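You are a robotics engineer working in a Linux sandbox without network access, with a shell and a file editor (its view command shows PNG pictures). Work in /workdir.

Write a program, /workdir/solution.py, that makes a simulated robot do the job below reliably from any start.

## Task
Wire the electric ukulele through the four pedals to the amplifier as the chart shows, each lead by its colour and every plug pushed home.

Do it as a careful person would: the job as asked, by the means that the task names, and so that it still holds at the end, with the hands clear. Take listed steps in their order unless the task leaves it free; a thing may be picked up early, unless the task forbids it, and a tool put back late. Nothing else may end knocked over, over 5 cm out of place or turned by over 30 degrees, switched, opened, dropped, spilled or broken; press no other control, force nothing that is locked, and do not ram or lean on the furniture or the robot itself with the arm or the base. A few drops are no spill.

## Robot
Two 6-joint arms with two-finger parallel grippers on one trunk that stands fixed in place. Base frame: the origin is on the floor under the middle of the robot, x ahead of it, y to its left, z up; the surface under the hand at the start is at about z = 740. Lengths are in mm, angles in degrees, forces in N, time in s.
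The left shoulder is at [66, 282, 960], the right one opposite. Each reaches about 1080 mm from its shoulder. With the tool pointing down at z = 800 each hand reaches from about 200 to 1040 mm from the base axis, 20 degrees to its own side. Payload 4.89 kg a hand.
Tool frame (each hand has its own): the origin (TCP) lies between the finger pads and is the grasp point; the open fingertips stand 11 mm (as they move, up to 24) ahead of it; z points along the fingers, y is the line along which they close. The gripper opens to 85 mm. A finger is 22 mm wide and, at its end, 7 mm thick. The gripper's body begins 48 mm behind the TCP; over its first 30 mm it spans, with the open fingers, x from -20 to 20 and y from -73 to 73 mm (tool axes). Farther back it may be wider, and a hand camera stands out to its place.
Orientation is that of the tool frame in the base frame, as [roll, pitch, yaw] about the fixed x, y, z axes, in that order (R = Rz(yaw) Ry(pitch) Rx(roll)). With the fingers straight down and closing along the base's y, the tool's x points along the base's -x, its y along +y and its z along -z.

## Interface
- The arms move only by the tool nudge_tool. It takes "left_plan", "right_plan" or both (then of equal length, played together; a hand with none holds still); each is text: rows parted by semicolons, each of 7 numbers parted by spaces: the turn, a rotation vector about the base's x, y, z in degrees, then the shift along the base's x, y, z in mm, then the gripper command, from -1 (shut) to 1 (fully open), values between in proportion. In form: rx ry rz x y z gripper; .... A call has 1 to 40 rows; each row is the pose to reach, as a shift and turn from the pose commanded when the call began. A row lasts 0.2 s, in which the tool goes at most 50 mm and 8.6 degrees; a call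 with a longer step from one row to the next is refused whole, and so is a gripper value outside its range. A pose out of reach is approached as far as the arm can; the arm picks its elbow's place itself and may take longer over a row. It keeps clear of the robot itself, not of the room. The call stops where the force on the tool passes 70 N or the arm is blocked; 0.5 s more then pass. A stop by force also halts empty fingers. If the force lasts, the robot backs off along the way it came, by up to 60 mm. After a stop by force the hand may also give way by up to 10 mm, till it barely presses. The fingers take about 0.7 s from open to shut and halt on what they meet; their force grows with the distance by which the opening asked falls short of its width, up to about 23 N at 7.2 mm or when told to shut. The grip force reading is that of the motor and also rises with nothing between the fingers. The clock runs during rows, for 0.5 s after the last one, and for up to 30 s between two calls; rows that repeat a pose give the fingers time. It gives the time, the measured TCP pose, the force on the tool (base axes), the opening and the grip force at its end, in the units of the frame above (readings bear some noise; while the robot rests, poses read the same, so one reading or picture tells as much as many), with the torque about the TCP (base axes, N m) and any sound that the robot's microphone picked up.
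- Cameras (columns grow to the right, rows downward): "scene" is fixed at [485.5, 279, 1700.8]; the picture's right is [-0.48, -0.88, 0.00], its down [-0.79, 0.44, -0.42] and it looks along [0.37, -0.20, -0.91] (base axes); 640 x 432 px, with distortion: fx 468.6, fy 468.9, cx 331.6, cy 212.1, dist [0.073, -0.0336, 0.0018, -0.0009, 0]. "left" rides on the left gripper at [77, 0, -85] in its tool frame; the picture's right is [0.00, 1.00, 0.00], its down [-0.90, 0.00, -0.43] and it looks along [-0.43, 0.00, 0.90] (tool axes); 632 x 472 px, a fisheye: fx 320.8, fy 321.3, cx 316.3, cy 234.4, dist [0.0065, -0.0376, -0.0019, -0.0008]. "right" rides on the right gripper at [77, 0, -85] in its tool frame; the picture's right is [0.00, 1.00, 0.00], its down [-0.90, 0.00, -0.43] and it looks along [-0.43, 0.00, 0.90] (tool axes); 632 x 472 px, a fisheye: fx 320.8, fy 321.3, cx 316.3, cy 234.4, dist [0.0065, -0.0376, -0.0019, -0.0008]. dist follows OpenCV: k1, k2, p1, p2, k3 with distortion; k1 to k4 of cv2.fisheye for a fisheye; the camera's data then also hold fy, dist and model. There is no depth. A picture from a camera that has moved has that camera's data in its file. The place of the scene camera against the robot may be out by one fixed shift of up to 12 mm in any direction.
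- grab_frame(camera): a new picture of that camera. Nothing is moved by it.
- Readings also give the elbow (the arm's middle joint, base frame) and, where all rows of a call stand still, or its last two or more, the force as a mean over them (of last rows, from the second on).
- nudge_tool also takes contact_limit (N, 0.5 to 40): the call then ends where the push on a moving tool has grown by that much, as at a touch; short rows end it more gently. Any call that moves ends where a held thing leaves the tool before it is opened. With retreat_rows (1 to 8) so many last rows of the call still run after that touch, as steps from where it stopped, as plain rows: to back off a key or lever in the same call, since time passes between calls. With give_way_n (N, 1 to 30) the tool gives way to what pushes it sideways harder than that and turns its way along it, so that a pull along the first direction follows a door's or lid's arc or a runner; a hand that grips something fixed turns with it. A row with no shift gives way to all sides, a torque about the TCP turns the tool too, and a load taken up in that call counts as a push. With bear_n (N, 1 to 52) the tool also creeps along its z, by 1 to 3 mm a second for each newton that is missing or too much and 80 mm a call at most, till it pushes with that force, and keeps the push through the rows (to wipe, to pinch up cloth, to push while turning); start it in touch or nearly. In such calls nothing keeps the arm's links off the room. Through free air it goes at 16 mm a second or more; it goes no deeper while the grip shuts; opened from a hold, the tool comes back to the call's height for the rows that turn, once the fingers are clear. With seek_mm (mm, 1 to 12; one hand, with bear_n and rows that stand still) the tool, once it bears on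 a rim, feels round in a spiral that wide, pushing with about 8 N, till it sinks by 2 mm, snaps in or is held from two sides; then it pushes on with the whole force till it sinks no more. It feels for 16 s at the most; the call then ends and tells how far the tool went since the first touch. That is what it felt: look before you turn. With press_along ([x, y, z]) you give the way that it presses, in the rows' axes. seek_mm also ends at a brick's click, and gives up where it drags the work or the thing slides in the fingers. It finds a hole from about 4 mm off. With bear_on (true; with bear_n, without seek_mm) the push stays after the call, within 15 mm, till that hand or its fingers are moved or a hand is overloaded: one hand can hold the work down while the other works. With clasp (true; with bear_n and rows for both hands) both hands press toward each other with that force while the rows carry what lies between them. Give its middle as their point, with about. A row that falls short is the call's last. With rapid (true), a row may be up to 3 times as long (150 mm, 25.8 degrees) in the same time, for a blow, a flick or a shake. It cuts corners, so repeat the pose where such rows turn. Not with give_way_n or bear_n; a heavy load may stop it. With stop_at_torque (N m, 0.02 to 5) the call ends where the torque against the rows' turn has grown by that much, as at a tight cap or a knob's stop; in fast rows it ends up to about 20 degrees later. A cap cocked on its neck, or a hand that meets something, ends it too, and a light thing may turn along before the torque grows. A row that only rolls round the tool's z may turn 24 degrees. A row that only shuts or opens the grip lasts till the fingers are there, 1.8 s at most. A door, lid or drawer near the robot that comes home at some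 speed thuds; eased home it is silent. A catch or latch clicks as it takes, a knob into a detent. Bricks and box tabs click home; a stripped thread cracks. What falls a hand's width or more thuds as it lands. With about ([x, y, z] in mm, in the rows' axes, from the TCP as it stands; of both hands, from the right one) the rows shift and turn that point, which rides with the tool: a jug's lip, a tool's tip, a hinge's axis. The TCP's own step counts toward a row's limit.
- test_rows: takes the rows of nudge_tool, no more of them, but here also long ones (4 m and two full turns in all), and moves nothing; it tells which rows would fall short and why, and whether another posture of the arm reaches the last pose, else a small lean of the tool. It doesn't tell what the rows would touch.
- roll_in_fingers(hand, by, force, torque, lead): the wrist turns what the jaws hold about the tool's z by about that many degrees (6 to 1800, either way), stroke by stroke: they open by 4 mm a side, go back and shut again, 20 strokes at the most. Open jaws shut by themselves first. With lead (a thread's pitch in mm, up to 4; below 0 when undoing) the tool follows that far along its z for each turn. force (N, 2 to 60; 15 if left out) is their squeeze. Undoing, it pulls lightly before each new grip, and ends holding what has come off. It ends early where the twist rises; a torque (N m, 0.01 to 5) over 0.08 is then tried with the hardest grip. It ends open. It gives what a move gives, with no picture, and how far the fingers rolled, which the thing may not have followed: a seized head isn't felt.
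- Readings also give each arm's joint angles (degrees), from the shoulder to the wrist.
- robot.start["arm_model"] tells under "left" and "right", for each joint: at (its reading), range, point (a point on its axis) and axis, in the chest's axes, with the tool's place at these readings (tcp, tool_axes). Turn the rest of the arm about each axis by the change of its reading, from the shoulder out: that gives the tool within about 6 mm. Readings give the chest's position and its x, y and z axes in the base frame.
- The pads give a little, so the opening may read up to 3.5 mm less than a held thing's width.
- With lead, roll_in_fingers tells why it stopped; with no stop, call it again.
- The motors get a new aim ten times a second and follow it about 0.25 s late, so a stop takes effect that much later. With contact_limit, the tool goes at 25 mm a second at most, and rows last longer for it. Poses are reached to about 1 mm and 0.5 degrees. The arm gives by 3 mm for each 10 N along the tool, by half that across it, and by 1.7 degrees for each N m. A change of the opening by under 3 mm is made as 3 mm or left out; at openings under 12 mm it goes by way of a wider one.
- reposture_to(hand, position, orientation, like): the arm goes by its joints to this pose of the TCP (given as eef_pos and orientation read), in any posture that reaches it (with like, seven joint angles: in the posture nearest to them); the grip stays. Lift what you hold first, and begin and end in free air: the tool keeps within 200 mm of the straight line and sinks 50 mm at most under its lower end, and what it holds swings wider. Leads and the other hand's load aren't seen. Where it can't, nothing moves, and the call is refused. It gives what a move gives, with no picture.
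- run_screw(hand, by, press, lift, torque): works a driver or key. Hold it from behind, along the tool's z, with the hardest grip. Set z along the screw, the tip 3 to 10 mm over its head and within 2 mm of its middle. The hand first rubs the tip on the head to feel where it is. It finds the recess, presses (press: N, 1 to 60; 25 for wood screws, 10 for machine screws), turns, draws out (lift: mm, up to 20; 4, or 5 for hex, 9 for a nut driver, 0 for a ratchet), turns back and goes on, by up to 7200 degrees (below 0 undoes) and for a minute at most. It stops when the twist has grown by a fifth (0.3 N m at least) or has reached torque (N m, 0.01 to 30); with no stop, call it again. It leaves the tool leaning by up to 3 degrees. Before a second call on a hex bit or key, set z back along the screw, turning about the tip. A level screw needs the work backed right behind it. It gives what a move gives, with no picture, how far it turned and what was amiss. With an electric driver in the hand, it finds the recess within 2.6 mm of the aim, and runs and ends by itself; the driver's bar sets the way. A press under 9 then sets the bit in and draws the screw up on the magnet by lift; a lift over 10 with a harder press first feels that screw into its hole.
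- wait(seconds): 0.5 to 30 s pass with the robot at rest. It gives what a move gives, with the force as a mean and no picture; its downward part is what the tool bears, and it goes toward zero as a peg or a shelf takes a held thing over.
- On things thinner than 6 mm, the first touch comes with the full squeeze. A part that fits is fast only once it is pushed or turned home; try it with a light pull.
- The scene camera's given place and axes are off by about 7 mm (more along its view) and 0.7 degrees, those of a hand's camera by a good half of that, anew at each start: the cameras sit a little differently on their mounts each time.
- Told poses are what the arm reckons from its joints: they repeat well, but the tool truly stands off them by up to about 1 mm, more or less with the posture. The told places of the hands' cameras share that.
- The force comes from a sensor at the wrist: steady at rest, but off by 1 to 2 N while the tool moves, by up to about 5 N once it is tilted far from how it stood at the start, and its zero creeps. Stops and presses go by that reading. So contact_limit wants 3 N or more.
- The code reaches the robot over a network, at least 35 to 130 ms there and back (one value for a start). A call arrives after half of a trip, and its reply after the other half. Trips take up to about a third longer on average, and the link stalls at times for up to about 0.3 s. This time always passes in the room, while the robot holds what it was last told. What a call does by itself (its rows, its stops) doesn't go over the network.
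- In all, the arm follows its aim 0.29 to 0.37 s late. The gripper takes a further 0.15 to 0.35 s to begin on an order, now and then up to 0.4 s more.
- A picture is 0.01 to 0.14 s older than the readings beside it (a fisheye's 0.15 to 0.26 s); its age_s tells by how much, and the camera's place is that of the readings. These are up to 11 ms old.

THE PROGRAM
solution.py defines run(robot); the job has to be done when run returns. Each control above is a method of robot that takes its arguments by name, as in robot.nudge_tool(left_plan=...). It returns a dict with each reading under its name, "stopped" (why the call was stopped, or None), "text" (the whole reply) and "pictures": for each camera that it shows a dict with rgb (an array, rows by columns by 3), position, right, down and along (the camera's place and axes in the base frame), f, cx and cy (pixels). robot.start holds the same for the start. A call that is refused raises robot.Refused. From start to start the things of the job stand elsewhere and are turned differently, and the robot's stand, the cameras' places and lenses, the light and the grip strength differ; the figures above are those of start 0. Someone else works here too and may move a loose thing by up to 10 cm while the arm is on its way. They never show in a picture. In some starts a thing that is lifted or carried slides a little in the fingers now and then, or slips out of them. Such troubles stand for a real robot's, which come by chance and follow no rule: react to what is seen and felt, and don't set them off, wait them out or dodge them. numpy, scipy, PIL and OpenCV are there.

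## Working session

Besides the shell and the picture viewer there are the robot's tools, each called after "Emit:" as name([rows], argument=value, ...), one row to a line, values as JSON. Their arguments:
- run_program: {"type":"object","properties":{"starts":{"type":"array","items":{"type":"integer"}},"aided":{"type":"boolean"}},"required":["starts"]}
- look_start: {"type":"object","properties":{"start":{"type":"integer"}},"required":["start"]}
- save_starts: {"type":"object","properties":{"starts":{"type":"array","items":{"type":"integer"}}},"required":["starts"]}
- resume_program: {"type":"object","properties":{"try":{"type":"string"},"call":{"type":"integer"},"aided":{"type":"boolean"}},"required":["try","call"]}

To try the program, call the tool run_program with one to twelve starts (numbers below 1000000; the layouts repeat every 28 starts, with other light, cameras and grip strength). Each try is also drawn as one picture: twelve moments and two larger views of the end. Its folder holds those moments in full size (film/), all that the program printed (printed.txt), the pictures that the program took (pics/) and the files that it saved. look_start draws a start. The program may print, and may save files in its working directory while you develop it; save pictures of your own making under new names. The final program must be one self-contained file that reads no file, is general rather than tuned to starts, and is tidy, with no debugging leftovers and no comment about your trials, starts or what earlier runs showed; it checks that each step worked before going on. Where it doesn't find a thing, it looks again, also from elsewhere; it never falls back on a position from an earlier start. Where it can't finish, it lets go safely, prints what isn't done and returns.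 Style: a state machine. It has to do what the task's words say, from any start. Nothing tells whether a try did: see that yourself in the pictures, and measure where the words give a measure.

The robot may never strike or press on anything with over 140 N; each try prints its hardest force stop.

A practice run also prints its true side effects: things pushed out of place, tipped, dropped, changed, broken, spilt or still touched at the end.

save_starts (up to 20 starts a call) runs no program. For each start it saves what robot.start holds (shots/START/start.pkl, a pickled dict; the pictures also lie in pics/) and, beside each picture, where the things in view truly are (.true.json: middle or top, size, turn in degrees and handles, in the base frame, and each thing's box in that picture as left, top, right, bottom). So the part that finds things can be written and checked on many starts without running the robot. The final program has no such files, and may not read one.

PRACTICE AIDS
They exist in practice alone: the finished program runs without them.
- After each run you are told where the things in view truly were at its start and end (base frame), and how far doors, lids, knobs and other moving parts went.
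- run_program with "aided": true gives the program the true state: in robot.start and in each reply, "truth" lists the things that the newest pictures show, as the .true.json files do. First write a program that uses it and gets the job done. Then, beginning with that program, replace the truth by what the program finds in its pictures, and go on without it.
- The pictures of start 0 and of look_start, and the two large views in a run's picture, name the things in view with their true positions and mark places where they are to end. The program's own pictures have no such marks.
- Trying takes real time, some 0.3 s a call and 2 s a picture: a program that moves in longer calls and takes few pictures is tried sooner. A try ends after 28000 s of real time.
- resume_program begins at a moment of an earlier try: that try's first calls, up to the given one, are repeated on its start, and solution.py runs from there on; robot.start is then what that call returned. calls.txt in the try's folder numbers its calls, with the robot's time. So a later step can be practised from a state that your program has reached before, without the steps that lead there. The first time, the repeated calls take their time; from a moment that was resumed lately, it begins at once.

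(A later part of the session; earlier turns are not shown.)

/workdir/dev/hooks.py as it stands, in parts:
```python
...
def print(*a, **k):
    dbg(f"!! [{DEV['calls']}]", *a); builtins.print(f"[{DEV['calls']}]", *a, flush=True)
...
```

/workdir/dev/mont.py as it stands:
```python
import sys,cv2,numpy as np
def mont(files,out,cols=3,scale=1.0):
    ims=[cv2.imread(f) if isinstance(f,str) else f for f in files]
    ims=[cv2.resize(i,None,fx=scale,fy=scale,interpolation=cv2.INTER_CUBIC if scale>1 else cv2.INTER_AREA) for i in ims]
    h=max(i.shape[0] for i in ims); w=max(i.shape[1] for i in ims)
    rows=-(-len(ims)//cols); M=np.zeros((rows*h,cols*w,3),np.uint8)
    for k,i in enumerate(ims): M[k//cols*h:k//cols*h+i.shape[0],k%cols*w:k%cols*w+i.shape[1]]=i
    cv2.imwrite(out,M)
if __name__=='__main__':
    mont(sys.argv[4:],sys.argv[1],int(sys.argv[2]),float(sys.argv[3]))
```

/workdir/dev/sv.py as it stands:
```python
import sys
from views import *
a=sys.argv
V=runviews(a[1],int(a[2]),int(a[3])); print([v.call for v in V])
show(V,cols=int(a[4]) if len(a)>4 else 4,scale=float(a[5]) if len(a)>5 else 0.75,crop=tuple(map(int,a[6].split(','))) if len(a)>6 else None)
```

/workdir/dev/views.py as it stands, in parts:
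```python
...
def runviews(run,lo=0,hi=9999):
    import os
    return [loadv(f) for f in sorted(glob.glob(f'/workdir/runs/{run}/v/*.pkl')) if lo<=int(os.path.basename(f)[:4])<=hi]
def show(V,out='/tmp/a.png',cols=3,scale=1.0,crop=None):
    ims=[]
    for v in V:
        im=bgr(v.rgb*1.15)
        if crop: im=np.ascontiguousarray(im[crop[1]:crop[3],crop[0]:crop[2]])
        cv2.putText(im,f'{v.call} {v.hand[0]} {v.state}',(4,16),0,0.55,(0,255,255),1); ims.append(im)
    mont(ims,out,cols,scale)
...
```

Emit:
run_program(starts=[1,2,8,19,23,27], aided=true)

```text
start 1: the program ran to its end; ended at 1254 s after 573 calls; force stops 0; side effects: none; picture: runs/018_start1/film.png
truly, at the start (base frame, mm): red lead middle [972.0, 21.0, 743.0]; red plug middle [854.0, 29.0, 747.0], turned -82.0 degrees; red plug middle [862.0, -20.0, 747.0], turned -82.0 degrees; yellow lead middle [982.0, 336.0, 743.0]; yellow plug middle [865.0, 327.0, 747.0], turned -73.0 degrees; yellow plug middle [879.0, 279.0, 747.0], turned -73.0 degrees; green lead middle [919.0, -108.0, 743.0]; green plug middle [806.0, -75.0, 747.0], turned -94.0 degrees; green plug middle [803.0, -125.0, 747.0], turned -94.0 degrees; blue lead middle [933.0, 235.0, 743.0]; blue plug middle [816.0, 229.0, 747.0], turned -75.0 degrees; blue plug middle [829.0, 181.0, 747.0], turned -75.0 degrees; white lead middle [930.0, 125.0, 743.0]; white plug middle [812.0, 135.0, 747.0], turned -83.0 degrees; white plug middle [819.0, 86.0, 747.0], turned -83.0 degrees; electric ukulele middle [924.0, 469.0, 763.0], turned 175.0 degrees
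truly, at the end (base frame, mm): red lead middle [740.0, 390.0, 891.0]; red plug middle [705.0, 437.0, 782.0], turned 9.0 degrees; red plug middle [713.0, 333.0, 796.0], turned -127.0 degrees; yellow lead middle [751.0, 180.0, 870.0]; yellow plug middle [713.0, 277.0, 796.0], turned -92.0 degrees; yellow plug middle [713.0, 73.0, 796.0], turned 38.0 degrees; green lead middle [745.0, 103.0, 881.0]; green plug middle [713.0, 203.0, 796.0], turned 84.0 degrees; green plug middle [713.0, 17.0, 796.0], turned 140.0 degrees; blue lead middle [740.0, 56.0, 880.0]; blue plug middle [713.0, 147.0, 796.0], turned 61.0 degrees; blue plug middle [713.0, -57.0, 796.0], turned 125.0 degrees; white lead middle [782.0, -136.0, 889.0]; white plug middle [750.0, -196.0, 844.0], turned 149.0 degrees; white plug middle [713.0, -113.0, 796.0], turned -18.0 degrees; practice amplifier middle [735.0, -241.0, 795.0], turned -65.0 degrees
[573] All leads are wired.
[573] END time 1254.4 real 1499

start 2: the program ran to its end; ended at 1132 s after 517 calls; force stops 31, the hardest at 87 N; side effects: green patch is still touched; blue patch is still touched; picture: runs/018_start2/film.png
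truly, at the start (base frame, mm): red lead middle [960.0, -104.0, 743.0]; red plug middle [851.0, -60.0, 747.0], turned -100.0 degrees; red plug middle [842.0, -109.0, 747.0], turned -100.0 degrees; yellow lead middle [915.0, 164.0, 743.0]; yellow plug middle [830.0, 244.0, 747.0], turned -121.0 degrees; yellow plug middle [804.0, 201.0, 747.0], turned -121.0 degrees; green lead middle [926.0, -227.0, 743.0]; green plug middle [824.0, -168.0, 747.0], turned -108.0 degrees; green plug middle [809.0, -215.0, 747.0], turned -108.0 degrees; blue lead middle [971.0, 63.0, 744.0]; blue plug middle [866.0, 123.0, 747.0], turned -113.0 degrees; blue plug middle [860.0, 82.0, 747.0], turned -110.0 degrees; white lead middle [927.0, 14.0, 745.0]; white plug middle [812.0, 35.0, 747.0], turned -90.0 degrees; white plug middle [812.0, -15.0, 747.0], turned -89.0 degrees; practice amplifier middle [685.0, -359.0, 795.0], turned -104.0 degrees
truly, at the end (base frame, mm): red lead middle [790.0, 263.0, 864.0]; red plug middle [772.0, 330.0, 782.0], turned 34.0 degrees; red plug middle [713.0, 233.0, 796.0], turned 164.0 degrees; yellow lead middle [673.0, 78.0, 840.0]; yellow plug middle [713.0, 177.0, 796.0], turned -16.0 degrees; yellow plug middle [713.0, -27.0, 796.0], turned 163.0 degrees; green lead middle [770.0, -8.0, 858.0]; green plug middle [714.0, 102.0, 799.0], turned 85.0 degrees; green plug middle [713.0, -83.0, 800.0], turned 136.0 degrees; blue lead middle [751.0, -42.0, 849.0]; blue plug middle [713.0, 47.0, 796.0], turned 44.0 degrees; blue plug middle [713.0, -157.0, 796.0], turned 144.0 degrees; white lead middle [875.0, 120.0, 743.0]; white plug middle [792.0, 29.0, 747.0], turned -27.0 degrees; white plug middle [897.0, -7.0, 747.0], turned -2.0 degrees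; wiring chart middle [1177.0, 3.0, 873.0], turned -105.0 degrees
 in row 5 (right hand): the force on the tool passed its limit at 87 N (the readings are from after the stop); the commanded pose is now the measured one
[505] put_off: stopped in row 10 (right hand): the force on the tool passed its limit at 75 N (the readings are from after the stop); the commanded pose is now the measured one
[506] take: stopped in row 8 (right hand): the force on the tool passed its limit at 83 N (the readings are from after the stop); the commanded pose is now the measured one
[507] take: stopped in row 5 (right hand): the force on the tool passed its limit at 85 N (the readings are from after the stop); the commanded pose is now the measured one
[508] take: stopped in row 5 (right hand): the force on the tool passed its limit at 83 N (the readings are from after the stop); the commanded pose is now the measured one
[509] put_off: stopped in row 10 (right hand): the force on the tool passed its limit at 75 N (the readings are from after the stop); the commanded pose is now the measured one
[510] take: stopped in row 8 (right hand): the force on the tool passed its limit at 80 N (the readings are from after the stop); the commanded pose is now the measured one
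[511] take: stopped in row 5 (right hand): the force on the tool passed its limit at 83 N (the readings are from after the stop); the commanded pose is now the measured one
[512] take: stopped in row 5 (right hand): the force on the tool passed its limit at 86 N (the readings are from after the stop); the commanded pose is now the measured one
[513] put_off: stopped in row 10 (right hand): the force on the tool passed its limit at 75 N (the readings are from after the stop); the commanded pose is now the measured one
[514] take: stopped in row 8 (right hand): the force on the tool passed its limit at 79 N (the readings are from after the stop); the commanded pose is now the measured one
[515] take: stopped in row 5 (right hand): the force on the tool passed its limit at 84 N (the readings are from after the stop); the commanded pose is now the measured one
[516] finish: stopped in row 9 (right hand): the force on the tool passed its limit at 74 N (the readings are from after the stop); the commanded pose is now the measured one
[517] finish: stopped in row 4 (right hand): the force on the tool passed its limit at 87 N (the readings are from after the stop); the commanded pose is now the measured one
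[517] Not done: these leads are not wired: white
[517] END time 1132.2 real 1515

start 8: the program ran to its end; ended at 1463 s after 694 calls; force stops 0; side effects: none; picture: runs/018_start8/film.png
truly, at the start (base frame, mm): red lead middle [956.0, -198.0, 743.0]; red plug middle [848.0, -151.0, 747.0], turned -101.0 degrees; red plug middle [838.0, -200.0, 747.0], turned -101.0 degrees; yellow lead middle [959.0, 162.0, 743.0]; yellow plug middle [844.0, 141.0, 747.0], turned -68.0 degrees; yellow plug middle [863.0, 95.0, 747.0], turned -68.0 degrees; green lead middle [915.0, -285.0, 743.0]; green plug middle [798.0, -278.0, 747.0], turned -81.0 degrees; green plug middle [805.0, -327.0, 747.0], turned -81.0 degrees; blue lead middle [937.0, 10.0, 743.0]; blue plug middle [824.0, 41.0, 747.0], turned -93.0 degrees; blue plug middle [821.0, -9.0, 747.0], turned -93.0 degrees; white lead middle [958.0, -72.0, 743.0]; white plug middle [841.0, -55.0, 747.0], turned -86.0 degrees; white plug middle [844.0, -105.0, 747.0], turned -86.0 degrees; practice amplifier middle [672.0, -460.0, 795.0], turned -92.0 degrees
truly, at the end (base frame, mm): red lead middle [748.0, 188.0, 873.0]; red plug middle [686.0, 229.0, 782.0], turned 59.0 degrees; red plug middle [713.0, 133.0, 796.0], turned 152.0 degrees; yellow lead middle [718.0, -26.0, 892.0]; yellow plug middle [713.0, 77.0, 796.0], turned 61.0 degrees; yellow plug middle [713.0, -127.0, 796.0], turned -172.0 degrees; green lead middle [713.0, -114.0, 858.0]; green plug middle [713.0, 2.0, 796.0], turned 40.0 degrees; green plug middle [713.0, -183.0, 796.0], turned 149.0 degrees; blue lead middle [712.0, -143.0, 836.0]; blue plug middle [713.0, -53.0, 796.0], turned 90.0 degrees; blue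 plug middle [713.0, -257.0, 796.0], turned 95.0 degrees; white lead middle [685.0, -348.0, 920.0]; white plug middle [706.0, -427.0, 844.0], turned -40.0 degrees; white plug middle [713.0, -313.0, 796.0], turned 159.0 degrees; practice amplifier middle [672.0, -460.0, 795.0], turned -92.0 degrees
[221] take: the yellow plug does not hang still
[233] take: the yellow plug does not hang still
[245] take: the yellow plug does not hang still
[664] insert: the yellow plug does not go home
[694] All leads are wired.
[694] END time 1462.8 real 1819

start 19: the program ran to its end; ended at 1242 s after 575 calls; force stops 0; side effects: none; picture: runs/018_start19/film.png
truly, at the start (base frame, mm): red lead middle [955.0, -159.0, 743.0]; red plug middle [837.0, -162.0, 747.0], turned -77.0 degrees; red plug middle [849.0, -210.0, 747.0], turned -77.0 degrees; yellow lead middle [916.0, 114.0, 743.0]; yellow plug middle [801.0, 135.0, 747.0], turned -88.0 degrees; yellow plug middle [803.0, 85.0, 747.0], turned -88.0 degrees; green lead middle [946.0, -242.0, 743.0]; green plug middle [830.0, -263.0, 747.0], turned -68.0 degrees; green plug middle [849.0, -309.0, 747.0], turned -68.0 degrees; blue lead middle [915.0, 1.0, 743.0]; blue plug middle [800.0, 23.0, 747.0], turned -89.0 degrees; blue plug middle [801.0, -27.0, 747.0], turned -89.0 degrees; white lead middle [963.0, -66.0, 743.0]; white plug middle [845.0, -67.0, 747.0], turned -77.0 degrees; white plug middle [856.0, -116.0, 747.0], turned -77.0 degrees; practice amplifier middle [710.0, -468.0, 795.0], turned -85.0 degrees
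truly, at the end (base frame, mm): red lead middle [750.0, 188.0, 873.0]; red plug middle [691.0, 231.0, 782.0], turned 56.0 degrees; red plug middle [713.0, 133.0, 796.0], turned 148.0 degrees; yellow lead middle [755.0, -26.0, 809.0]; yellow plug middle [713.0, 77.0, 796.0], turned 151.0 degrees; yellow plug middle [713.0, -127.0, 796.0], turned -17.0 degrees; green lead middle [745.0, -100.0, 877.0]; green plug middle [713.0, 3.0, 796.0], turned 67.0 degrees; green plug middle [713.0, -183.0, 796.0], turned 147.0 degrees; blue lead middle [726.0, -150.0, 890.0]; blue plug middle [713.0, -53.0, 796.0], turned -26.0 degrees; blue plug middle [713.0, -257.0, 796.0], turned 163.0 degrees; white lead middle [731.0, -339.0, 916.0]; white plug middle [713.0, -313.0, 796.0], turned -101.0 degrees; white plug middle [740.0, -432.0, 844.0], turned 65.0 degrees; practice amplifier middle [710.0, -468.0, 795.0], turned -85.0 degrees
[575] All leads are wired.
[575] END time 1241.5 real 1581

start 23: the program ran to its end; ended at 2222 s after 971 calls; force stops 0; side effects: none; picture: runs/018_start23/film.png
truly, at the start (base frame, mm): red lead middle [942.0, -138.0, 746.0]; red plug middle [828.0, -129.0, 747.0], turned 80.0 degrees; red plug middle [840.0, -178.0, 748.0], turned 119.0 degrees; yellow lead middle [941.0, 194.0, 743.0]; yellow plug middle [824.0, 205.0, 747.0], turned -83.0 degrees; yellow plug middle [830.0, 155.0, 747.0], turned -83.0 degrees; green lead middle [910.0, -231.0, 743.0]; green plug middle [797.0, -264.0, 747.0], turned -62.0 degrees; green plug middle [820.0, -308.0, 747.0], turned -62.0 degrees; blue lead middle [975.0, 52.0, 743.0]; blue plug middle [883.0, 75.0, 747.0], turned -112.0 degrees; blue plug middle [865.0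, 28.0, 747.0], turned -112.0 degrees; white lead middle [928.0, -41.0, 743.0]; white plug middle [813.0, -15.0, 747.0], turned -90.0 degrees; white plug middle [812.0, -65.0, 747.0], turned -91.0 degrees; practice amplifier middle [668.0, -402.0, 795.0], turned -77.0 degrees
truly, at the end (base frame, mm): red lead middle [795.0, 221.0, 835.0]; red plug middle [761.0, 286.0, 782.0], turned -76.0 degrees; red plug middle [713.0, 183.0, 796.0], turned -35.0 degrees; yellow lead middle [674.0, 24.0, 831.0]; yellow plug middle [713.0, -77.0, 796.0], turned 59.0 degrees; yellow plug middle [713.0, 127.0, 796.0], turned -120.0 degrees; green lead middle [751.0, -46.0, 876.0]; green plug middle [713.0, 53.0, 796.0], turned 106.0 degrees; green plug middle [713.0, -133.0, 796.0], turned 147.0 degrees; blue lead middle [966.0, -170.0, 755.0]; blue plug middle [929.0, -67.0, 747.0], turned 91.0 degrees; blue plug middle [875.0, -173.0, 747.0], turned -163.0 degrees; white lead middle [661.0, -318.0, 858.0]; white plug middle [713.0, -263.0, 796.0], turned -161.0 degrees; white plug middle [692.0, -361.0, 844.0], turned 119.0 degrees; practice amplifier middle [668.0, -402.0, 795.0], turned -77.0 degrees
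[435] take: the right hand cannot get to the hanging blue plug
[441] take: the right hand cannot get to the hanging blue plug
[447] take: the right hand cannot get to the hanging blue plug
[573] take: the left hand cannot get to the hanging blue plug
[579] take: the left hand cannot get to the hanging blue plug
[585] take: the left hand cannot get to the hanging blue plug
[611] take: the left hand cannot get to the hanging blue plug
[619] take: the left hand cannot get to the hanging blue plug
[627] take: the left hand cannot get to the hanging blue plug
[655] take: the left hand cannot get to the hanging blue plug
[663] take: the left hand cannot get to the hanging blue plug
[673] take: the left hand cannot get to the hanging blue plug
[702] take: the hanging blue plug is not seen
[714] take: the hanging blue plug is not seen
[722] take: the left hand cannot get to the hanging blue plug
[749] take: the left hand cannot get to the hanging blue plug
[757] take: the left hand cannot get to the hanging blue plug
[765] take: the left hand cannot get to the hanging blue plug
[793] take: the left hand cannot get to the hanging blue plug
[801] take: the left hand cannot get to the hanging blue plug
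[809] take: the left hand cannot get to the hanging blue plug
[837] take: the left hand cannot get to the hanging blue plug
[845] take: the left hand cannot get to the hanging blue plug
[853] take: the left hand cannot get to the hanging blue plug
[879] take: the left hand cannot get to the hanging blue plug
[887] take: the left hand cannot get to the hanging blue plug
[895] take: the left hand cannot get to the hanging blue plug
[921] take: the left hand cannot get to the hanging blue plug
[929] take: the left hand cannot get to the hanging blue plug
[937] take: the left hand cannot get to the hanging blue plug
[965] take: the left hand cannot get to the hanging blue plug
[971] Not done: these leads are not wired: blue
[971] END time 2221.8 real 2626

start 27: the program ran to its end; ended at 1584 s after 730 calls; force stops 0; side effects: blue patch b is still touched; blue patch b does not stay where it was left; picture: runs/018_start27/film.png
truly, at the start (base frame, mm): red lead middle [981.0, -109.0, 743.0]; red plug middle [867.0, -70.0, 747.0], turned -102.0 degrees; red plug middle [867.0, -115.0, 747.0], turned -100.0 degrees; yellow lead middle [992.0, 255.0, 743.0]; yellow plug middle [882.0, 215.0, 747.0], turned -58.0 degrees; yellow plug middle [908.0, 173.0, 747.0], turned -58.0 degrees; green lead middle [962.0, -184.0, 743.0]; green plug middle [845.0, -171.0, 747.0], turned -86.0 degrees; green plug middle [848.0, -209.0, 747.0], turned -89.0 degrees; blue lead middle [923.0, 143.0, 743.0]; blue plug middle [804.0, 154.0, 747.0], turned -79.0 degrees; blue plug middle [814.0, 104.0, 747.0], turned -79.0 degrees; white lead middle [930.0, -2.0, 743.0]; white plug middle [817.0, 29.0, 747.0], turned -93.0 degrees; white plug middle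 [814.0, -21.0, 747.0], turned -93.0 degrees; practice amplifier middle [687.0, -354.0, 795.0], turned -87.0 degrees
truly, at the end (base frame, mm): red lead middle [773.0, 275.0, 863.0]; red plug middle [722.0, 327.0, 782.0], turned 59.0 degrees; red plug middle [713.0, 233.0, 796.0], turned 150.0 degrees; yellow lead middle [759.0, 70.0, 844.0]; yellow plug middle [713.0, 177.0, 796.0], turned 161.0 degrees; yellow plug middle [713.0, -27.0, 796.0], turned -56.0 degrees; green lead middle [772.0, 16.0, 815.0]; green plug middle [755.0, 160.0, 747.0], turned -162.0 degrees; green plug middle [713.0, -83.0, 796.0], turned 151.0 degrees; blue lead middle [663.0, 407.0, 969.0]; blue plug middle [736.0, 383.0, 798.0], turned 70.0 degrees; blue plug middle [605.0, 408.0, 1068.0], turned 63.0 degrees; white lead middle [919.0, -6.0, 743.0]; white plug middle [815.0, 46.0, 747.0], turned -107.0 degrees; white plug middle [807.0, 22.0, 747.0], turned -112.0 degrees; practice amplifier middle [687.0, -354.0, 795.0], turned -87.0 degrees
[428] insert: the blue plug has slipped in the left hand
[429] dangle: stopped in row 26 (right hand): the arm was blocked; the commanded pose is now the measured one
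[433] take: stopped in row 12 (right hand): the held thing left the tool; the commanded pose is now the measured one
[446] pick_up: no blue plug is seen where a hand can take it
[459] find: no blue plug is seen where a hand can take it
[468] pick_up: no blue plug is seen where a hand can take it
[481] find: no blue plug is seen where a hand can take it
[493] find: no blue plug is seen where a hand can take it
[502] pick_up: no blue plug is seen where a hand can take it
[515] find: no blue plug is seen where a hand can take it
[528] pick_up: something is in the way of the left hand's fingers
[538] pick_up: no blue plug is seen where a hand can take it
[548] pick_up: no blue plug is seen where a hand can take it
[562] pick_up: something is in the way of the left hand's fingers
[576] pick_up: something is in the way of the left hand's fingers
[591] pick_up: the left hand has missed the white plug
[607] pick_up: no blue plug is seen where a hand can take it
[620] find: no blue plug is seen where a hand can take it
[632] find: no blue plug is seen where a hand can take it
[644] find: no blue plug is seen where a hand can take it
[667] pick_up: the right hand has missed the white plug
[681] pick_up: stopped in row 10 (left hand): the held thing left the tool; the commanded pose is now the measured one
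[682] find: stopped in row 6 (left hand): the held thing left the tool; the commanded pose is now the measured one
[683] find: stopped in row 4 (left hand): the held thing left the tool; the commanded pose is now the measured one
[684] find: stopped in row 3 (left hand): the held thing left the tool; the commanded pose is now the measured one
[699] pick_up: stopped in row 5 (left hand): the held thing left the tool; the commanded pose is now the measured one
[700] find: stopped in row 5 (left hand): the held thing left the tool; the commanded pose is now the measured one
[713] find: no blue plug is seen where a hand can take it
[728] pick_up: no blue plug is seen where a hand can take it
[729] find: stopped in row 9 (left hand): the held thing left the tool; the commanded pose is now the measured one
[730] find: stopped in row 7 (left hand): the held thing left the tool; the commanded pose is now the measured one
[730] Not done: these leads are not wired: blue, white
[730] END time 1584.0 real 2231
```

```bash
cd /workdir; grep -n -m1 "passed its limit" runs/018_start2/log.txt; awk '/find white/{f=1} f' runs/018_start2/log.txt | head -40 | cut -c1-170; grep -h -E "PULLED|PRESSED" runs/018_*/log.txt | cut -c1-150; dev/py sv.py 018_start2 455 520 3 0.7
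```

```text
175:   [487]  stopped in row 4 (right hand): the force on the tool passed its limit at 75 N (the readings are from after the stop); the commanded pose is now the measured one
[455] t=994 real=1303 find white
   lying err [1.5, 1.0] true [[775.0, 39.0, 748.0], [791.0, 20.0, 747.0]]
pinch right 4.7 [795.9  29.6 747.3] 6.0 [ -3.1 -28.1  20.3]
   lying err [1.1, 0.8] true [[775.0, 39.0, 748.0], [791.0, 20.0, 747.0]]
pinch right -2.0 [795.4  29.  747.2] 6.0 [ -2.9 -28.1  20.3]
[462] t=1009 real=1316 pick_up white
   lying err [0.7] true [[775.0, 39.0, 748.0], [791.0, 20.0, 747.0]]
pinch right 12.1 [795.7  29.3 747.2] 14.0 [ 3.7 -1.6 18.5]
   [469]  stopped in row 5 (right hand): the force on the tool changed by as much as was asked; the commanded pose now lies on the row's line, as far along as the tool go
!! [470] pick_up: something is in the way of the right hand's fingers
[470] t=1028 real=1338 find white
   lying err [2.8, 7.5] true [[774.0, 43.0, 749.0], [793.0, 21.0, 747.0]]
pinch left -11.2 [783.7  49.9 747.2] 6.0 [-16.6 -22.9  20.3]
   lying err [2.3, 1.5] true [[774.0, 43.0, 749.0], [793.0, 21.0, 747.0]]
pinch right 1.9 [797.2  31.2 747.6] 6.0 [ -4.2 -28.   20.3]
[476] t=1040 real=1353 pick_up white
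   lying err [0.8] true [[774.0, 43.0, 749.0], [793.0, 21.0, 747.0]]
pinch right -1.4 [797.5  30.6 747.5] 6.0 [-12.2 -29.6  18.5]
closed right 6.5 [-31.4   0.5  19. ] [ 0.998 -0.004  0.064]
[485] t=1063 real=1386 take white
   [486] thud stopped in row 11 (right hand): the held thing left the tool; the commanded pose is now the measured one
!! [486] take: stopped in row 11 (right hand): the held thing left the tool; the commanded pose is now the measured one
[486] t=1066 real=1395 take white
   [487]  stopped in row 4 (right hand): the force on the tool passed its limit at 75 N (the readings are from after the stop); the commanded pose is now the measured one
!! [487] take: stopped in row 4 (right hand): the force on the tool passed its limit at 75 N (the readings are from after the stop); the commanded pose is now the measure
[487] t=1068 real=1398 take white
   [488]  stopped in row 4 (right hand): the force on the tool passed its limit at 79 N (the readings are from after the stop); the commanded pose is now the measured one
!! [488] take: stopped in row 4 (right hand): the force on the tool passed its limit at 79 N (the readings are from after the stop); the commanded pose is now the measure
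[488] t=1069 real=1400 put_off white
   [489]  stopped in row 11 (right hand): the force on the tool passed its limit at 73 N (the readings are from after the stop); the commanded pose is now the measured on
!! [489] put_off: stopped in row 11 (right hand): the force on the tool passed its limit at 73 N (the readings are from after the stop); the commanded pose is now the mea
[489] t=1073 real=1406 take white
   [490]  stopped in row 8 (right hand): the force on the tool passed its limit at 78 N (the readings are from after the stop); the commanded pose is now the measured one
!! [490] take: stopped in row 8 (right hand): the force on the tool passed its limit at 78 N (the readings are from after the stop); the commanded pose is now the measure
[490] t=1075 real=1410 take white
   [491]  stopped in row 5 (right hand): the force on the tool passed its limit at 80 N (the readings are from after the stop); the commanded pose is now the measured one
!! [491] take: stopped in row 5 (right hand): the force on the tool passed its limit at 80 N (the readings are from after the stop); the commanded pose is now the measure
[491] t=1076 real=1412 take white
   [492]  stopped in row 5 (right hand): the force on the tool passed its limit at 82 N (the readings are from after the stop); the commanded pose is now the measured one
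!! [492] take: stopped in row 5 (right hand): the force on the tool passed its limit at 82 N (the readings are from after the stop); the commanded pose is now the measure
PULLED None 14.4 [0.5 0.5 2.5]
PULLED None 14.4 [-2.6 -1.  -1.1]
PRESSED 24.5 30.9 True [ 0.3  0.4 12. ]
PULLED None 13.9 [-0.1  0.4  0.8]
PULLED None 13.9 [-1.1  0.7  1.6]
PULLED None 14.5 [-0.2 -1.  -0.3]
PULLED None 13.9 [-0.3  0.9 -0.3]
PULLED None 14.4 [ 1.6  0.7 -1.9]
PULLED None 14.4 [-0.8  0.7 -0.5]
PULLED None 14.4 [-2.1  0.  -2. ]
PULLED None 13.9 [ 0.8  0.8 -0.3]
PULLED None 14.4 [-0.7  0.   0.3]
PULLED None 14.4 [ 0.5 -0.2 -0.5]
PRESSED 27.2 27.8 False [-1.7 -1.7 17.7]
PRESSED 27.6 27.7 False [-2.2 -1.1 15.8]
PRESSED 27.5 27.8 False [-2.5  0.1 18.5]
PRESSED 27.7 28.0 False [-1.3 -1.2 15.4]
[458, 462, 466, 473, 476, 480]
```

View /workdir/runs/018_start2/film.png

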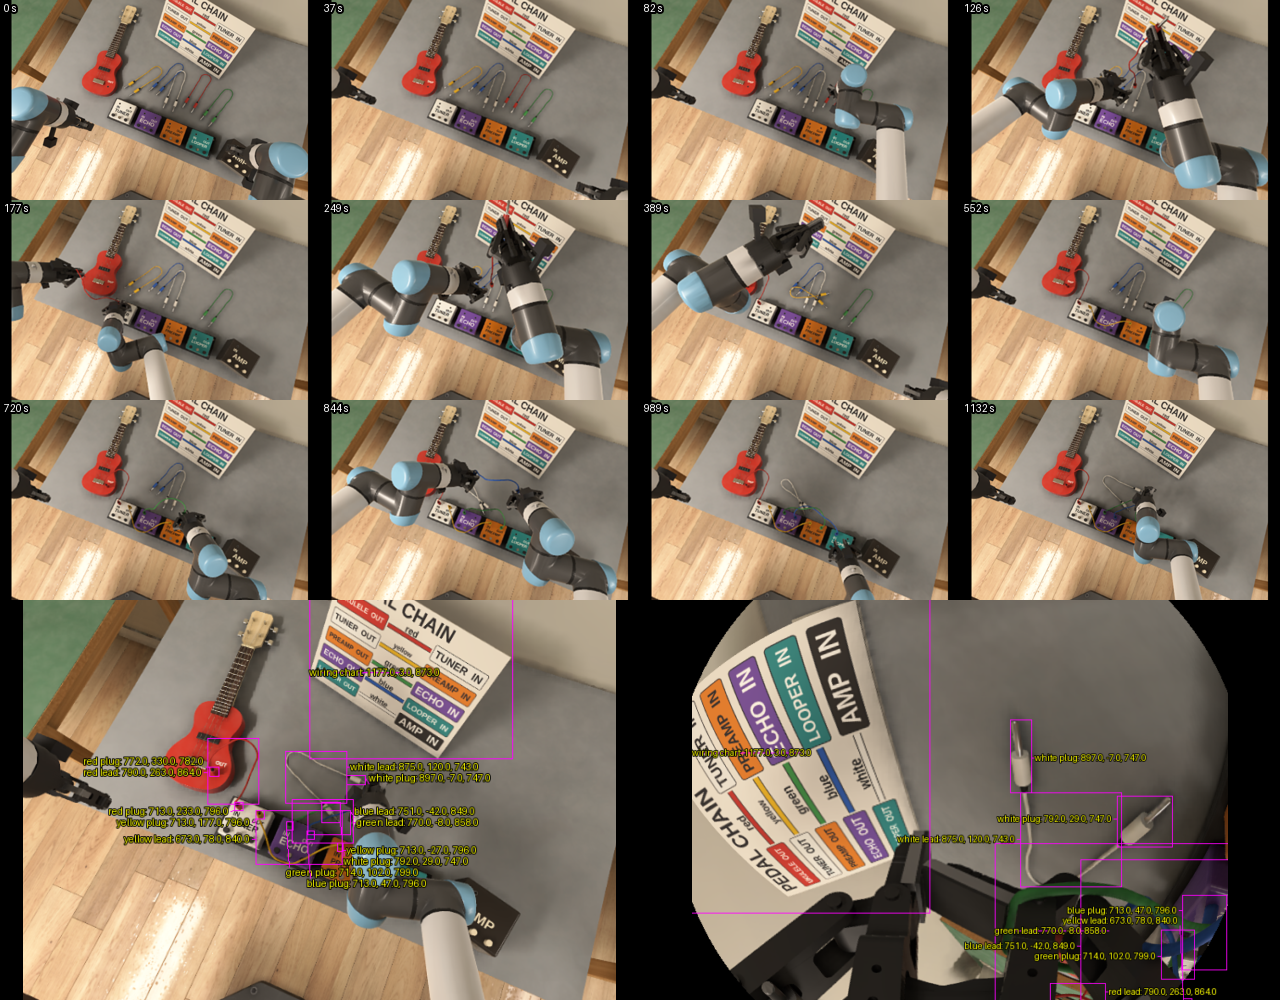

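```bash
cd /workdir; awk '/find blue/{f=1} f' runs/018_start23/log.txt | head -24 | cut -c1-150; echo ----; awk '/find yellow/{f=1} f' runs/018_start8/log.txt | head -26 | cut -c1-150;  echo ----; awk '/find blue/{f=1} f' runs/018_start27/log.txt | head -48 | cut -c1-150; cat > /tmp/x4.py <<'E'
from views import *
V=runviews('018_start23',428,435)[-3:]+runviews('018_start8',212,221)[-3:]+runviews('018_start8',640,664)[-3:]+runviews('018_start27',418,446)[:3]
show(V,cols=3,scale=0.8)
E
dev/py /tmp/x4.py
```

```text
[342] t=755 real=984 find blue
   lying err [3.7] true [[882.0, 76.0, 747.0], [862.0, 51.0, 747.0]]
pinch left 11.5 [892.9  74.7 747.1] 14.0 [ 1.8  3.6 18.5]
   lying err [4.0, 3.2] true [[882.0, 76.0, 747.0], [862.0, 51.0, 747.0]]
pinch left 21.4 [894.1  71.7 747.2] 14.0 [ 0.   0.  18.5]
[349] t=770 real=998 pick_up blue
   lying err [1.6, 1.2] true [[882.0, 76.0, 747.0], [862.0, 51.0, 747.0]]
pinch left 20.2 [890.8  73.8 747.2] 14.0 [ 1.5  3.7 18.5]
closed left 14.4 [-0.  -4.1 17.6] [1.    0.    0.024]
[357] t=789 real=1013 take blue
   true hanging ([831.0, -13.0, 989.0], 17) err [-0.6 -0.2 -1.3]
moved [-0.8 -0.6  0.7] [828.2 -16.4 998. ] [ 0.128  0.251 -0.96 ]
closed right 14.4 [ 4.   0.2 16.2] [0.643 0.009 0.766]
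[374] t=828 real=1063 dangle blue
[378] t=839 real=1079 take blue
   true hanging ([835.0, 6.0, 977.0], 14) err [-0.4  0.2 -2. ]
moved [ 0.4 -0.4  0.6] [837.1   6.7 985.3] [-0.233 -0.048 -0.971]
closed left 14.4 [ 3.7  0.7 15.9] [ 0.65  -0.003  0.76 ]
[397] t=868 real=1120 insert blue
hold [ 0.2  0.2 -0.6] [ 1.3 -0.3 -1.5] 0.57 0.56
marks [(array([0. , 0.4, 0. ]), np.float64(0.95))]
PUSHED blue left 180 0 depth 29.9 snap [-0.9  0.7  2.2] [[-0.4, -0.2, -18.4]]
[408] t=895 real=1166 insert blue
INJECT slip blue right insert [ 748. -177.  941.]
----
[158] t=324 real=401 find yellow
   lying err [2.6, 3.7] true [[844.0, 141.0, 747.0], [863.0, 95.0, 747.0]]
pinch left 22.0 [875.1 100.1 747.8] 14.0 [ 0.   0.  18.5]
[161] t=329 real=406 pick_up yellow
   lying err [1.3, 1.2] true [[844.0, 141.0, 747.0], [863.0, 95.0, 747.0]]
pinch left 22.9 [852.3 144.8 747.2] 14.0 [ 0.   0.  18.5]
closed left 14.4 [-0.2  0.3 18.8] [ 0.996 -0.001  0.094]
[169] t=351 real=422 take yellow
INJECT slip yellow left take [ 833.   30. 1352.]
   [173] thud, thud None
LOST left
[177] t=380 real=456 find yellow
   lying err [1.9, 2.5] true [[914.0, 21.0, 748.0], [882.0, 8.0, 748.0]]
pinch right 15.6 [8.790e+02 3.000e-01 7.472e+02] 14.0 [-5.3 -3.4 20.3]
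[181] t=391 real=465 pick_up yellow
   lying err [1.0, 1.4] true [[914.0, 21.0, 748.0], [882.0, 8.0, 748.0]]
pinch right 15.5 [879.4  -2.  747.9] 14.0 [-5.5 -3.1 20.3]
closed right 14.1 [ 1.1  3.4 20.4] [ 0.964 -0.002  0.265]
[189] t=412 real=486 take yellow
   true hanging ([845.0, 9.0, 976.0], 10) err [ 0.2 -0.3 -2.4]
moved [0.1 0.5 0.9] [843.5   9.6 984.3] [ 0.173 -0.024 -0.985]
closed left 14.4 [ 3.6 -0.3 15.7] [ 0.64  -0.     0.769]
[207] t=454 real=544 dangle yellow
[211] t=464 real=560 take yellow
   true hanging ([822.0, -12.0, 974.0], 15) err [ 0.2 -0.  -0.7]
moved [ 1.  -6.3  4.4] [823.8 -15.1 987.1] [-0.103 -0.261 -0.96 ]
----
[336] t=724 real=942 find blue
   lying err [1.2, 1.5] true [[805.0, 153.0, 747.0], [814.0, 104.0, 747.0]]
pinch left 19.1 [825.1 104.7 747.2] 14.0 [ 4.8  0.7 20.3]
[339] t=730 real=947 pick_up blue
   lying err [1.3, 0.7] true [[805.0, 153.0, 747.0], [814.0, 104.0, 747.0]]
pinch left 18.5 [824.2 105.5 747.8] 14.0 [ 4.8  1.  20.3]
closed left 14.4 [ 1.  -0.1 21.7] [0.965 0.002 0.263]
[346] t=750 real=968 take blue
   true hanging ([837.0, -13.0, 966.0], 5) err [ 1.  -0.  -1.4]
moved [-0.3 -0.1 -0.1] [837.7 -12.  974.4] [ 0.006 -0.096 -0.995]
closed right 13.9 [ 4.4  0.1 17.1] [0.645 0.004 0.764]
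[363] t=788 real=1020 dangle blue
[367] t=799 real=1037 take blue
   true hanging ([819.0, -4.0, 966.0], 9) err [ 0.5 -1.1 -0.9]
moved [0.1 1.8 0.4] [819.5  -4.8 975.4] [ 0.002  0.144 -0.99 ]
closed left 13.9 [ 3.7 -0.2 17. ] [0.646 0.004 0.763]
[380] t=816 real=1057 insert blue
hold [-0.3  0.1  0.4] [ 0.3  0.2 -0. ] 0.57 0.57
marks [(array([ 0.9, -0.2, -0. ]), np.float64(0.95))]
PUSHED blue left 180 0 depth 30.2 snap [-0.3  1.1  2.1] [[-0.5, 0.1, -18.2]]
[392] t=843 real=1097 insert blue
INJECT slip blue right insert [ 748. -128.  942.]
   [393] thud None
LOST right
[397] t=854 real=1104 unplug blue
closed left 13.9 [ 3.4  0.1 16.2] [ 0.644 -0.001  0.765]
   [403] pop None
PULLED None 13.9 [ 0.8  0.8 -0.3]
[404] t=876 real=1126 take blue
   true hanging ([836.0, 16.0, 969.0], 9) err [ 1.2  0.3 -1.6]
moved [ 0.1 -0.9  0. ] [838.   19.  976.9] [-0.064 -0.191 -0.979]
closed right 14.4 [ 4.2 -1.1 15.5] [0.617 0.056 0.785]
[423] t=915 real=1181 insert blue
!! [428] insert: the blue plug has slipped in the left hand
[428] t=924 real=1202 dangle blue
   [429] pop stopped in row 26 (right hand): the arm was blocked; the commanded pose is now the measured one
!! [429] dangle: stopped in row 26 (right hand): the arm was blocked; the commanded pose is now the measured one
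[429] t=931 real=1219 dangle blue
[432] t=942 real=1238 take blue
   [433] thud, thud stopped in row 12 (right hand): the held thing left the tool; the commanded pose is now the measured one
!! [433] take: stopped in row 12 (right hand): the held thing left the tool; the commanded pose is now the measured one
LOST right
[435] t=949 real=1248 find blue
   lying err [] true [[694.0, 465.0, 774.0], [613.0, 414.0, 1072.0]]
   lying err [71.5, 296.3] true [[781.0, 389.0, 793.0], [792.0, 166.0, 971.0]]
pinch left -30.2 [1083.4  382.   747.2] 14.0 [-12.2   7.6  20.5]
[443] t=968 real=1268 pick_up blue
   lying err [] true [[939.0, 413.0, 747.0], [1086.0, 393.0, 877.0]]
```

View /tmp/a.png

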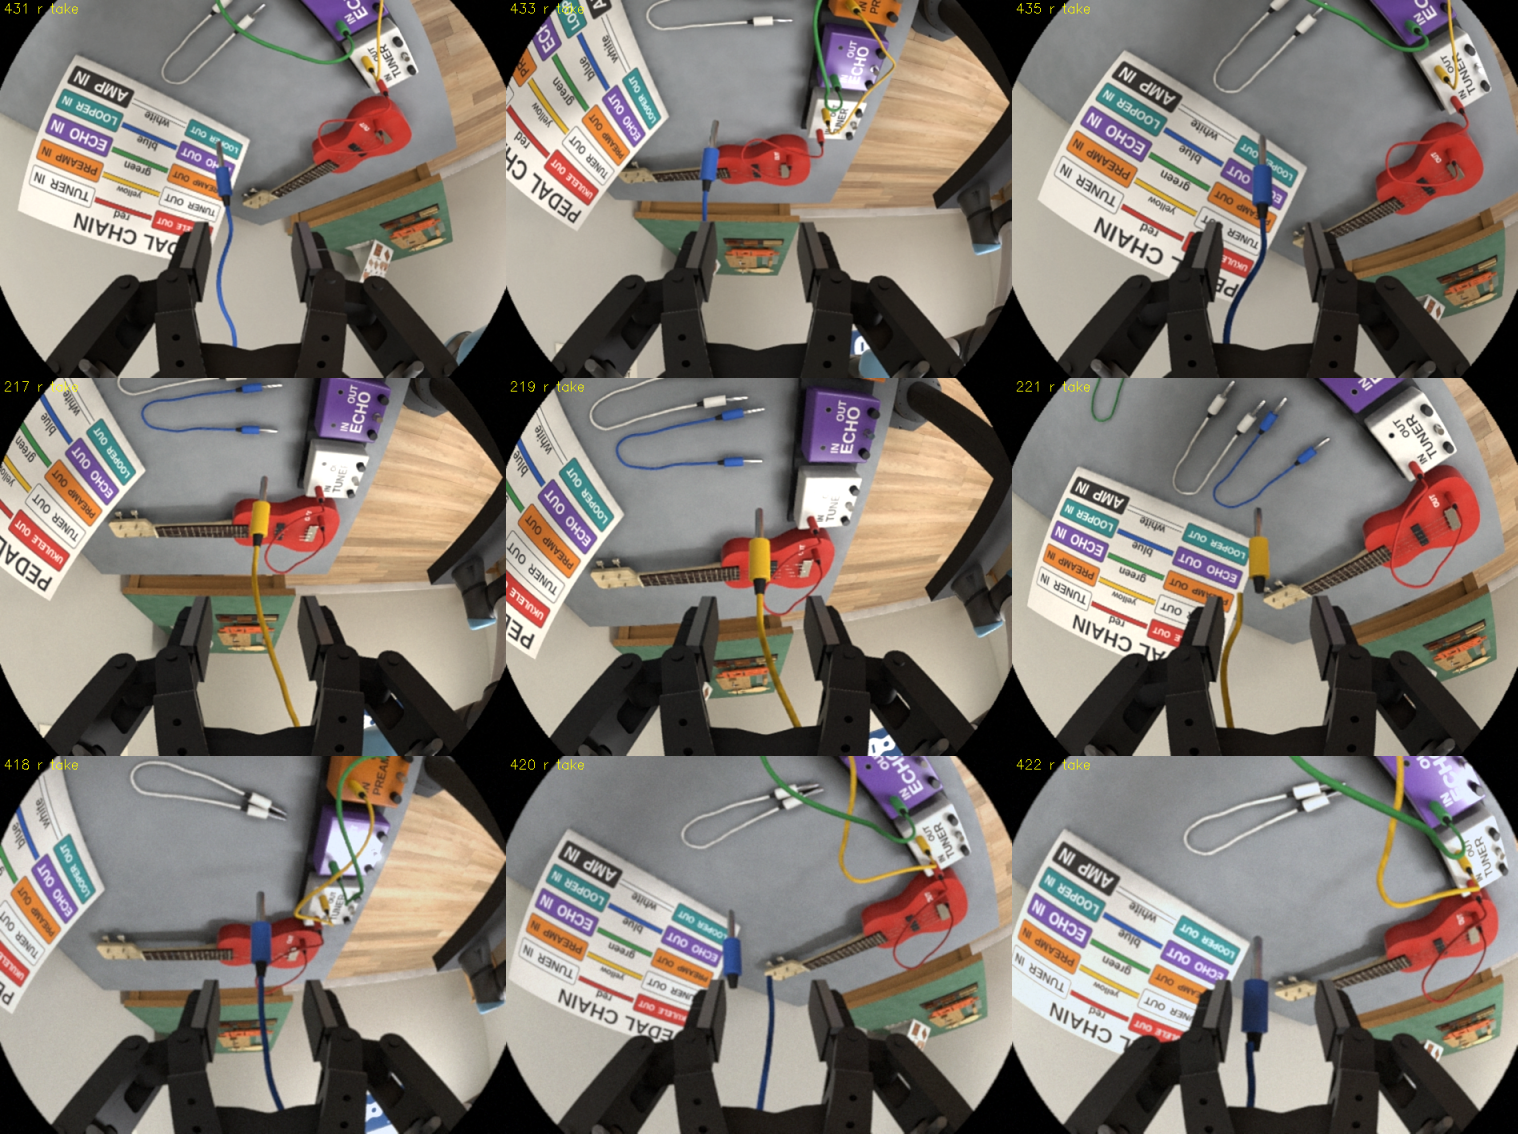

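```bash
cd /workdir; cat > /tmp/x4.py <<'E'
from views import *
V=runviews('018_start27',423,443)[:4]+[v for v in runviews('018_start8',0,9999) if v.colour=='yellow' and v.state=='insert'][:5]
show(V,cols=3,scale=0.8)
print([v.call for v in V])
E
dev/py /tmp/x4.py; grep -n -B16 -A12 "does not go home" runs/018_start8/log.txt | cut -c1-150; grep -h "true hanging" runs/017_*/log.txt | sed 's/.*], \([0-9]*\)).*/\1/' | sort -n | uniq -c | tr '\n' ';'; echo; grep "true hanging" runs/018_start23/log.txt | tail -28 | cut -c18-50 | tr '\n' ';'; sed -n '424,430p' runs/018_start27/calls.txt | cut -c1-200
```

```text
[426, 428, 439, 443, 624, 626, 635, 637, 666]
207-[621] t=1327 real=1620 insert yellow
208-hold [-0.3 -0.4  0.7] [-1.7 -0.5  1.8] 0.57 0.58
209-marks [(array([ 1.1, -0.3,  0. ]), np.float64(0.98))]
210-PUSHED yellow left 180 0 depth 29.7 snap [-0.4  0.2  2.9] [[-1.5, 0.4, -29.1]]
211-[633] t=1353 real=1661 insert yellow
212-hold [-2.2  0.2  1.9] [-0.9 -0.   0.8] 0.61 0.6
213-marks [(array([ 0.9,  0.2, -0. ]), np.float64(0.98))]
214-PUSHED yellow right -180 0 depth 27.5 None [-1.   0.3  2.8] [[-2.0, -0.4, -26.2]]
215-closed right 14.4 [ 3.8 -0.  16.7] [ 0.644 -0.     0.765]
216-PRESSED 27.2 27.8 False [-1.7 -1.7 17.7]
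217-closed right 14.1 [ 3.5 -0.  15.7] [0.637 0.004 0.771]
218-PRESSED 27.6 27.7 False [-2.2 -1.1 15.8]
219-closed right 14.1 [ 4.3  0.5 15.8] [0.641 0.001 0.767]
220-PRESSED 27.5 27.8 False [-2.5  0.1 18.5]
221-closed right 14.1 [ 4.   0.1 16. ] [0.637 0.003 0.771]
222-PRESSED 27.7 28.0 False [-1.3 -1.2 15.4]
223:!! [664] insert: the yellow plug does not go home
224-[664] t=1412 real=1764 insert yellow
225-hold [-2.4  0.3  2.2] [ 0.1  0.1 -0. ] 0.58 0.58
226-marks []
227-PUSHED yellow right -180 0 depth 31.0 snap [0.6 0.1 1.5] [[-0.7, 0.2, -18.4]]
228-[674] t=1432 real=1793 inspect yellow
229-stand_out red -2.5 0.76 False
230-stand_out red -2.5 0.99 False
231-stand_out yellow -1.5 1.0 False
232-stand_out yellow -1.0 0.85 False
233-stand_out green -1.0 0.96 False
234-stand_out green -1.0 0.75 False
235-stand_out blue -1.0 0.98 False
      5 0;     11 1;     20 2;     10 3;      1 5;      4 6;      2 7;      2 8;      1 9;      2 12;      1 13;      1 15;
[828.0, -21.0, 971.0], 10) err [-;[811.0, 2.0, 963.0], 9) err [-0.2;[832.0, -23.0, 1005.0], 53) err [;[832.0, -23.0, 1005.0], 53) err [;[832.0, -23.0, 1005.0], 53) err [;[840.0, -20.0, 1001.0], 53) err [;[840.0, -20.0, 1001.0], 53) err [;[840.0, -20.0, 1001.0], 53) err [;[841.0, -20.0, 1003.0], 53) err [;[841.0, -20.0, 1003.0], 53) err [;[841.0, -20.0, 1003.0], 53) err [;[839.0, -22.0, 1004.0], 53) err [;[840.0, -22.0, 1004.0], 53) err [;[840.0, -22.0, 1004.0], 53) err [;[840.0, -22.0, 1004.0], 53) err [;[839.0, -22.0, 1004.0], 53) err [;[839.0, -22.0, 1004.0], 53) err [;[839.0, -22.0, 1004.0], 53) err [;[840.0, -21.0, 1003.0], 53) err [;[840.0, -21.0, 1003.0], 53) err [;[840.0, -21.0, 1003.0], 53) err [;[840.0, -22.0, 1004.0], 53) err [;[840.0, -22.0, 1004.0], 53) err [;[840.0, -22.0, 1004.0], 53) err [;[839.0, -21.0, 1003.0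], 52) err [;[839.0, -21.0, 1003.0], 52) err [;[839.0, -21.0, 1003.0], 52) err [;[841.0, -21.0, 1003.0], 53) err [;424 920.0 s nudge_tool
425 922.3 s nudge_tool
426 922.4 s grab_frame
427 924.5 s nudge_tool
428 924.5 s grab_frame
429 930.9 s nudge_tool
430 936.2 s nudge_tool
```

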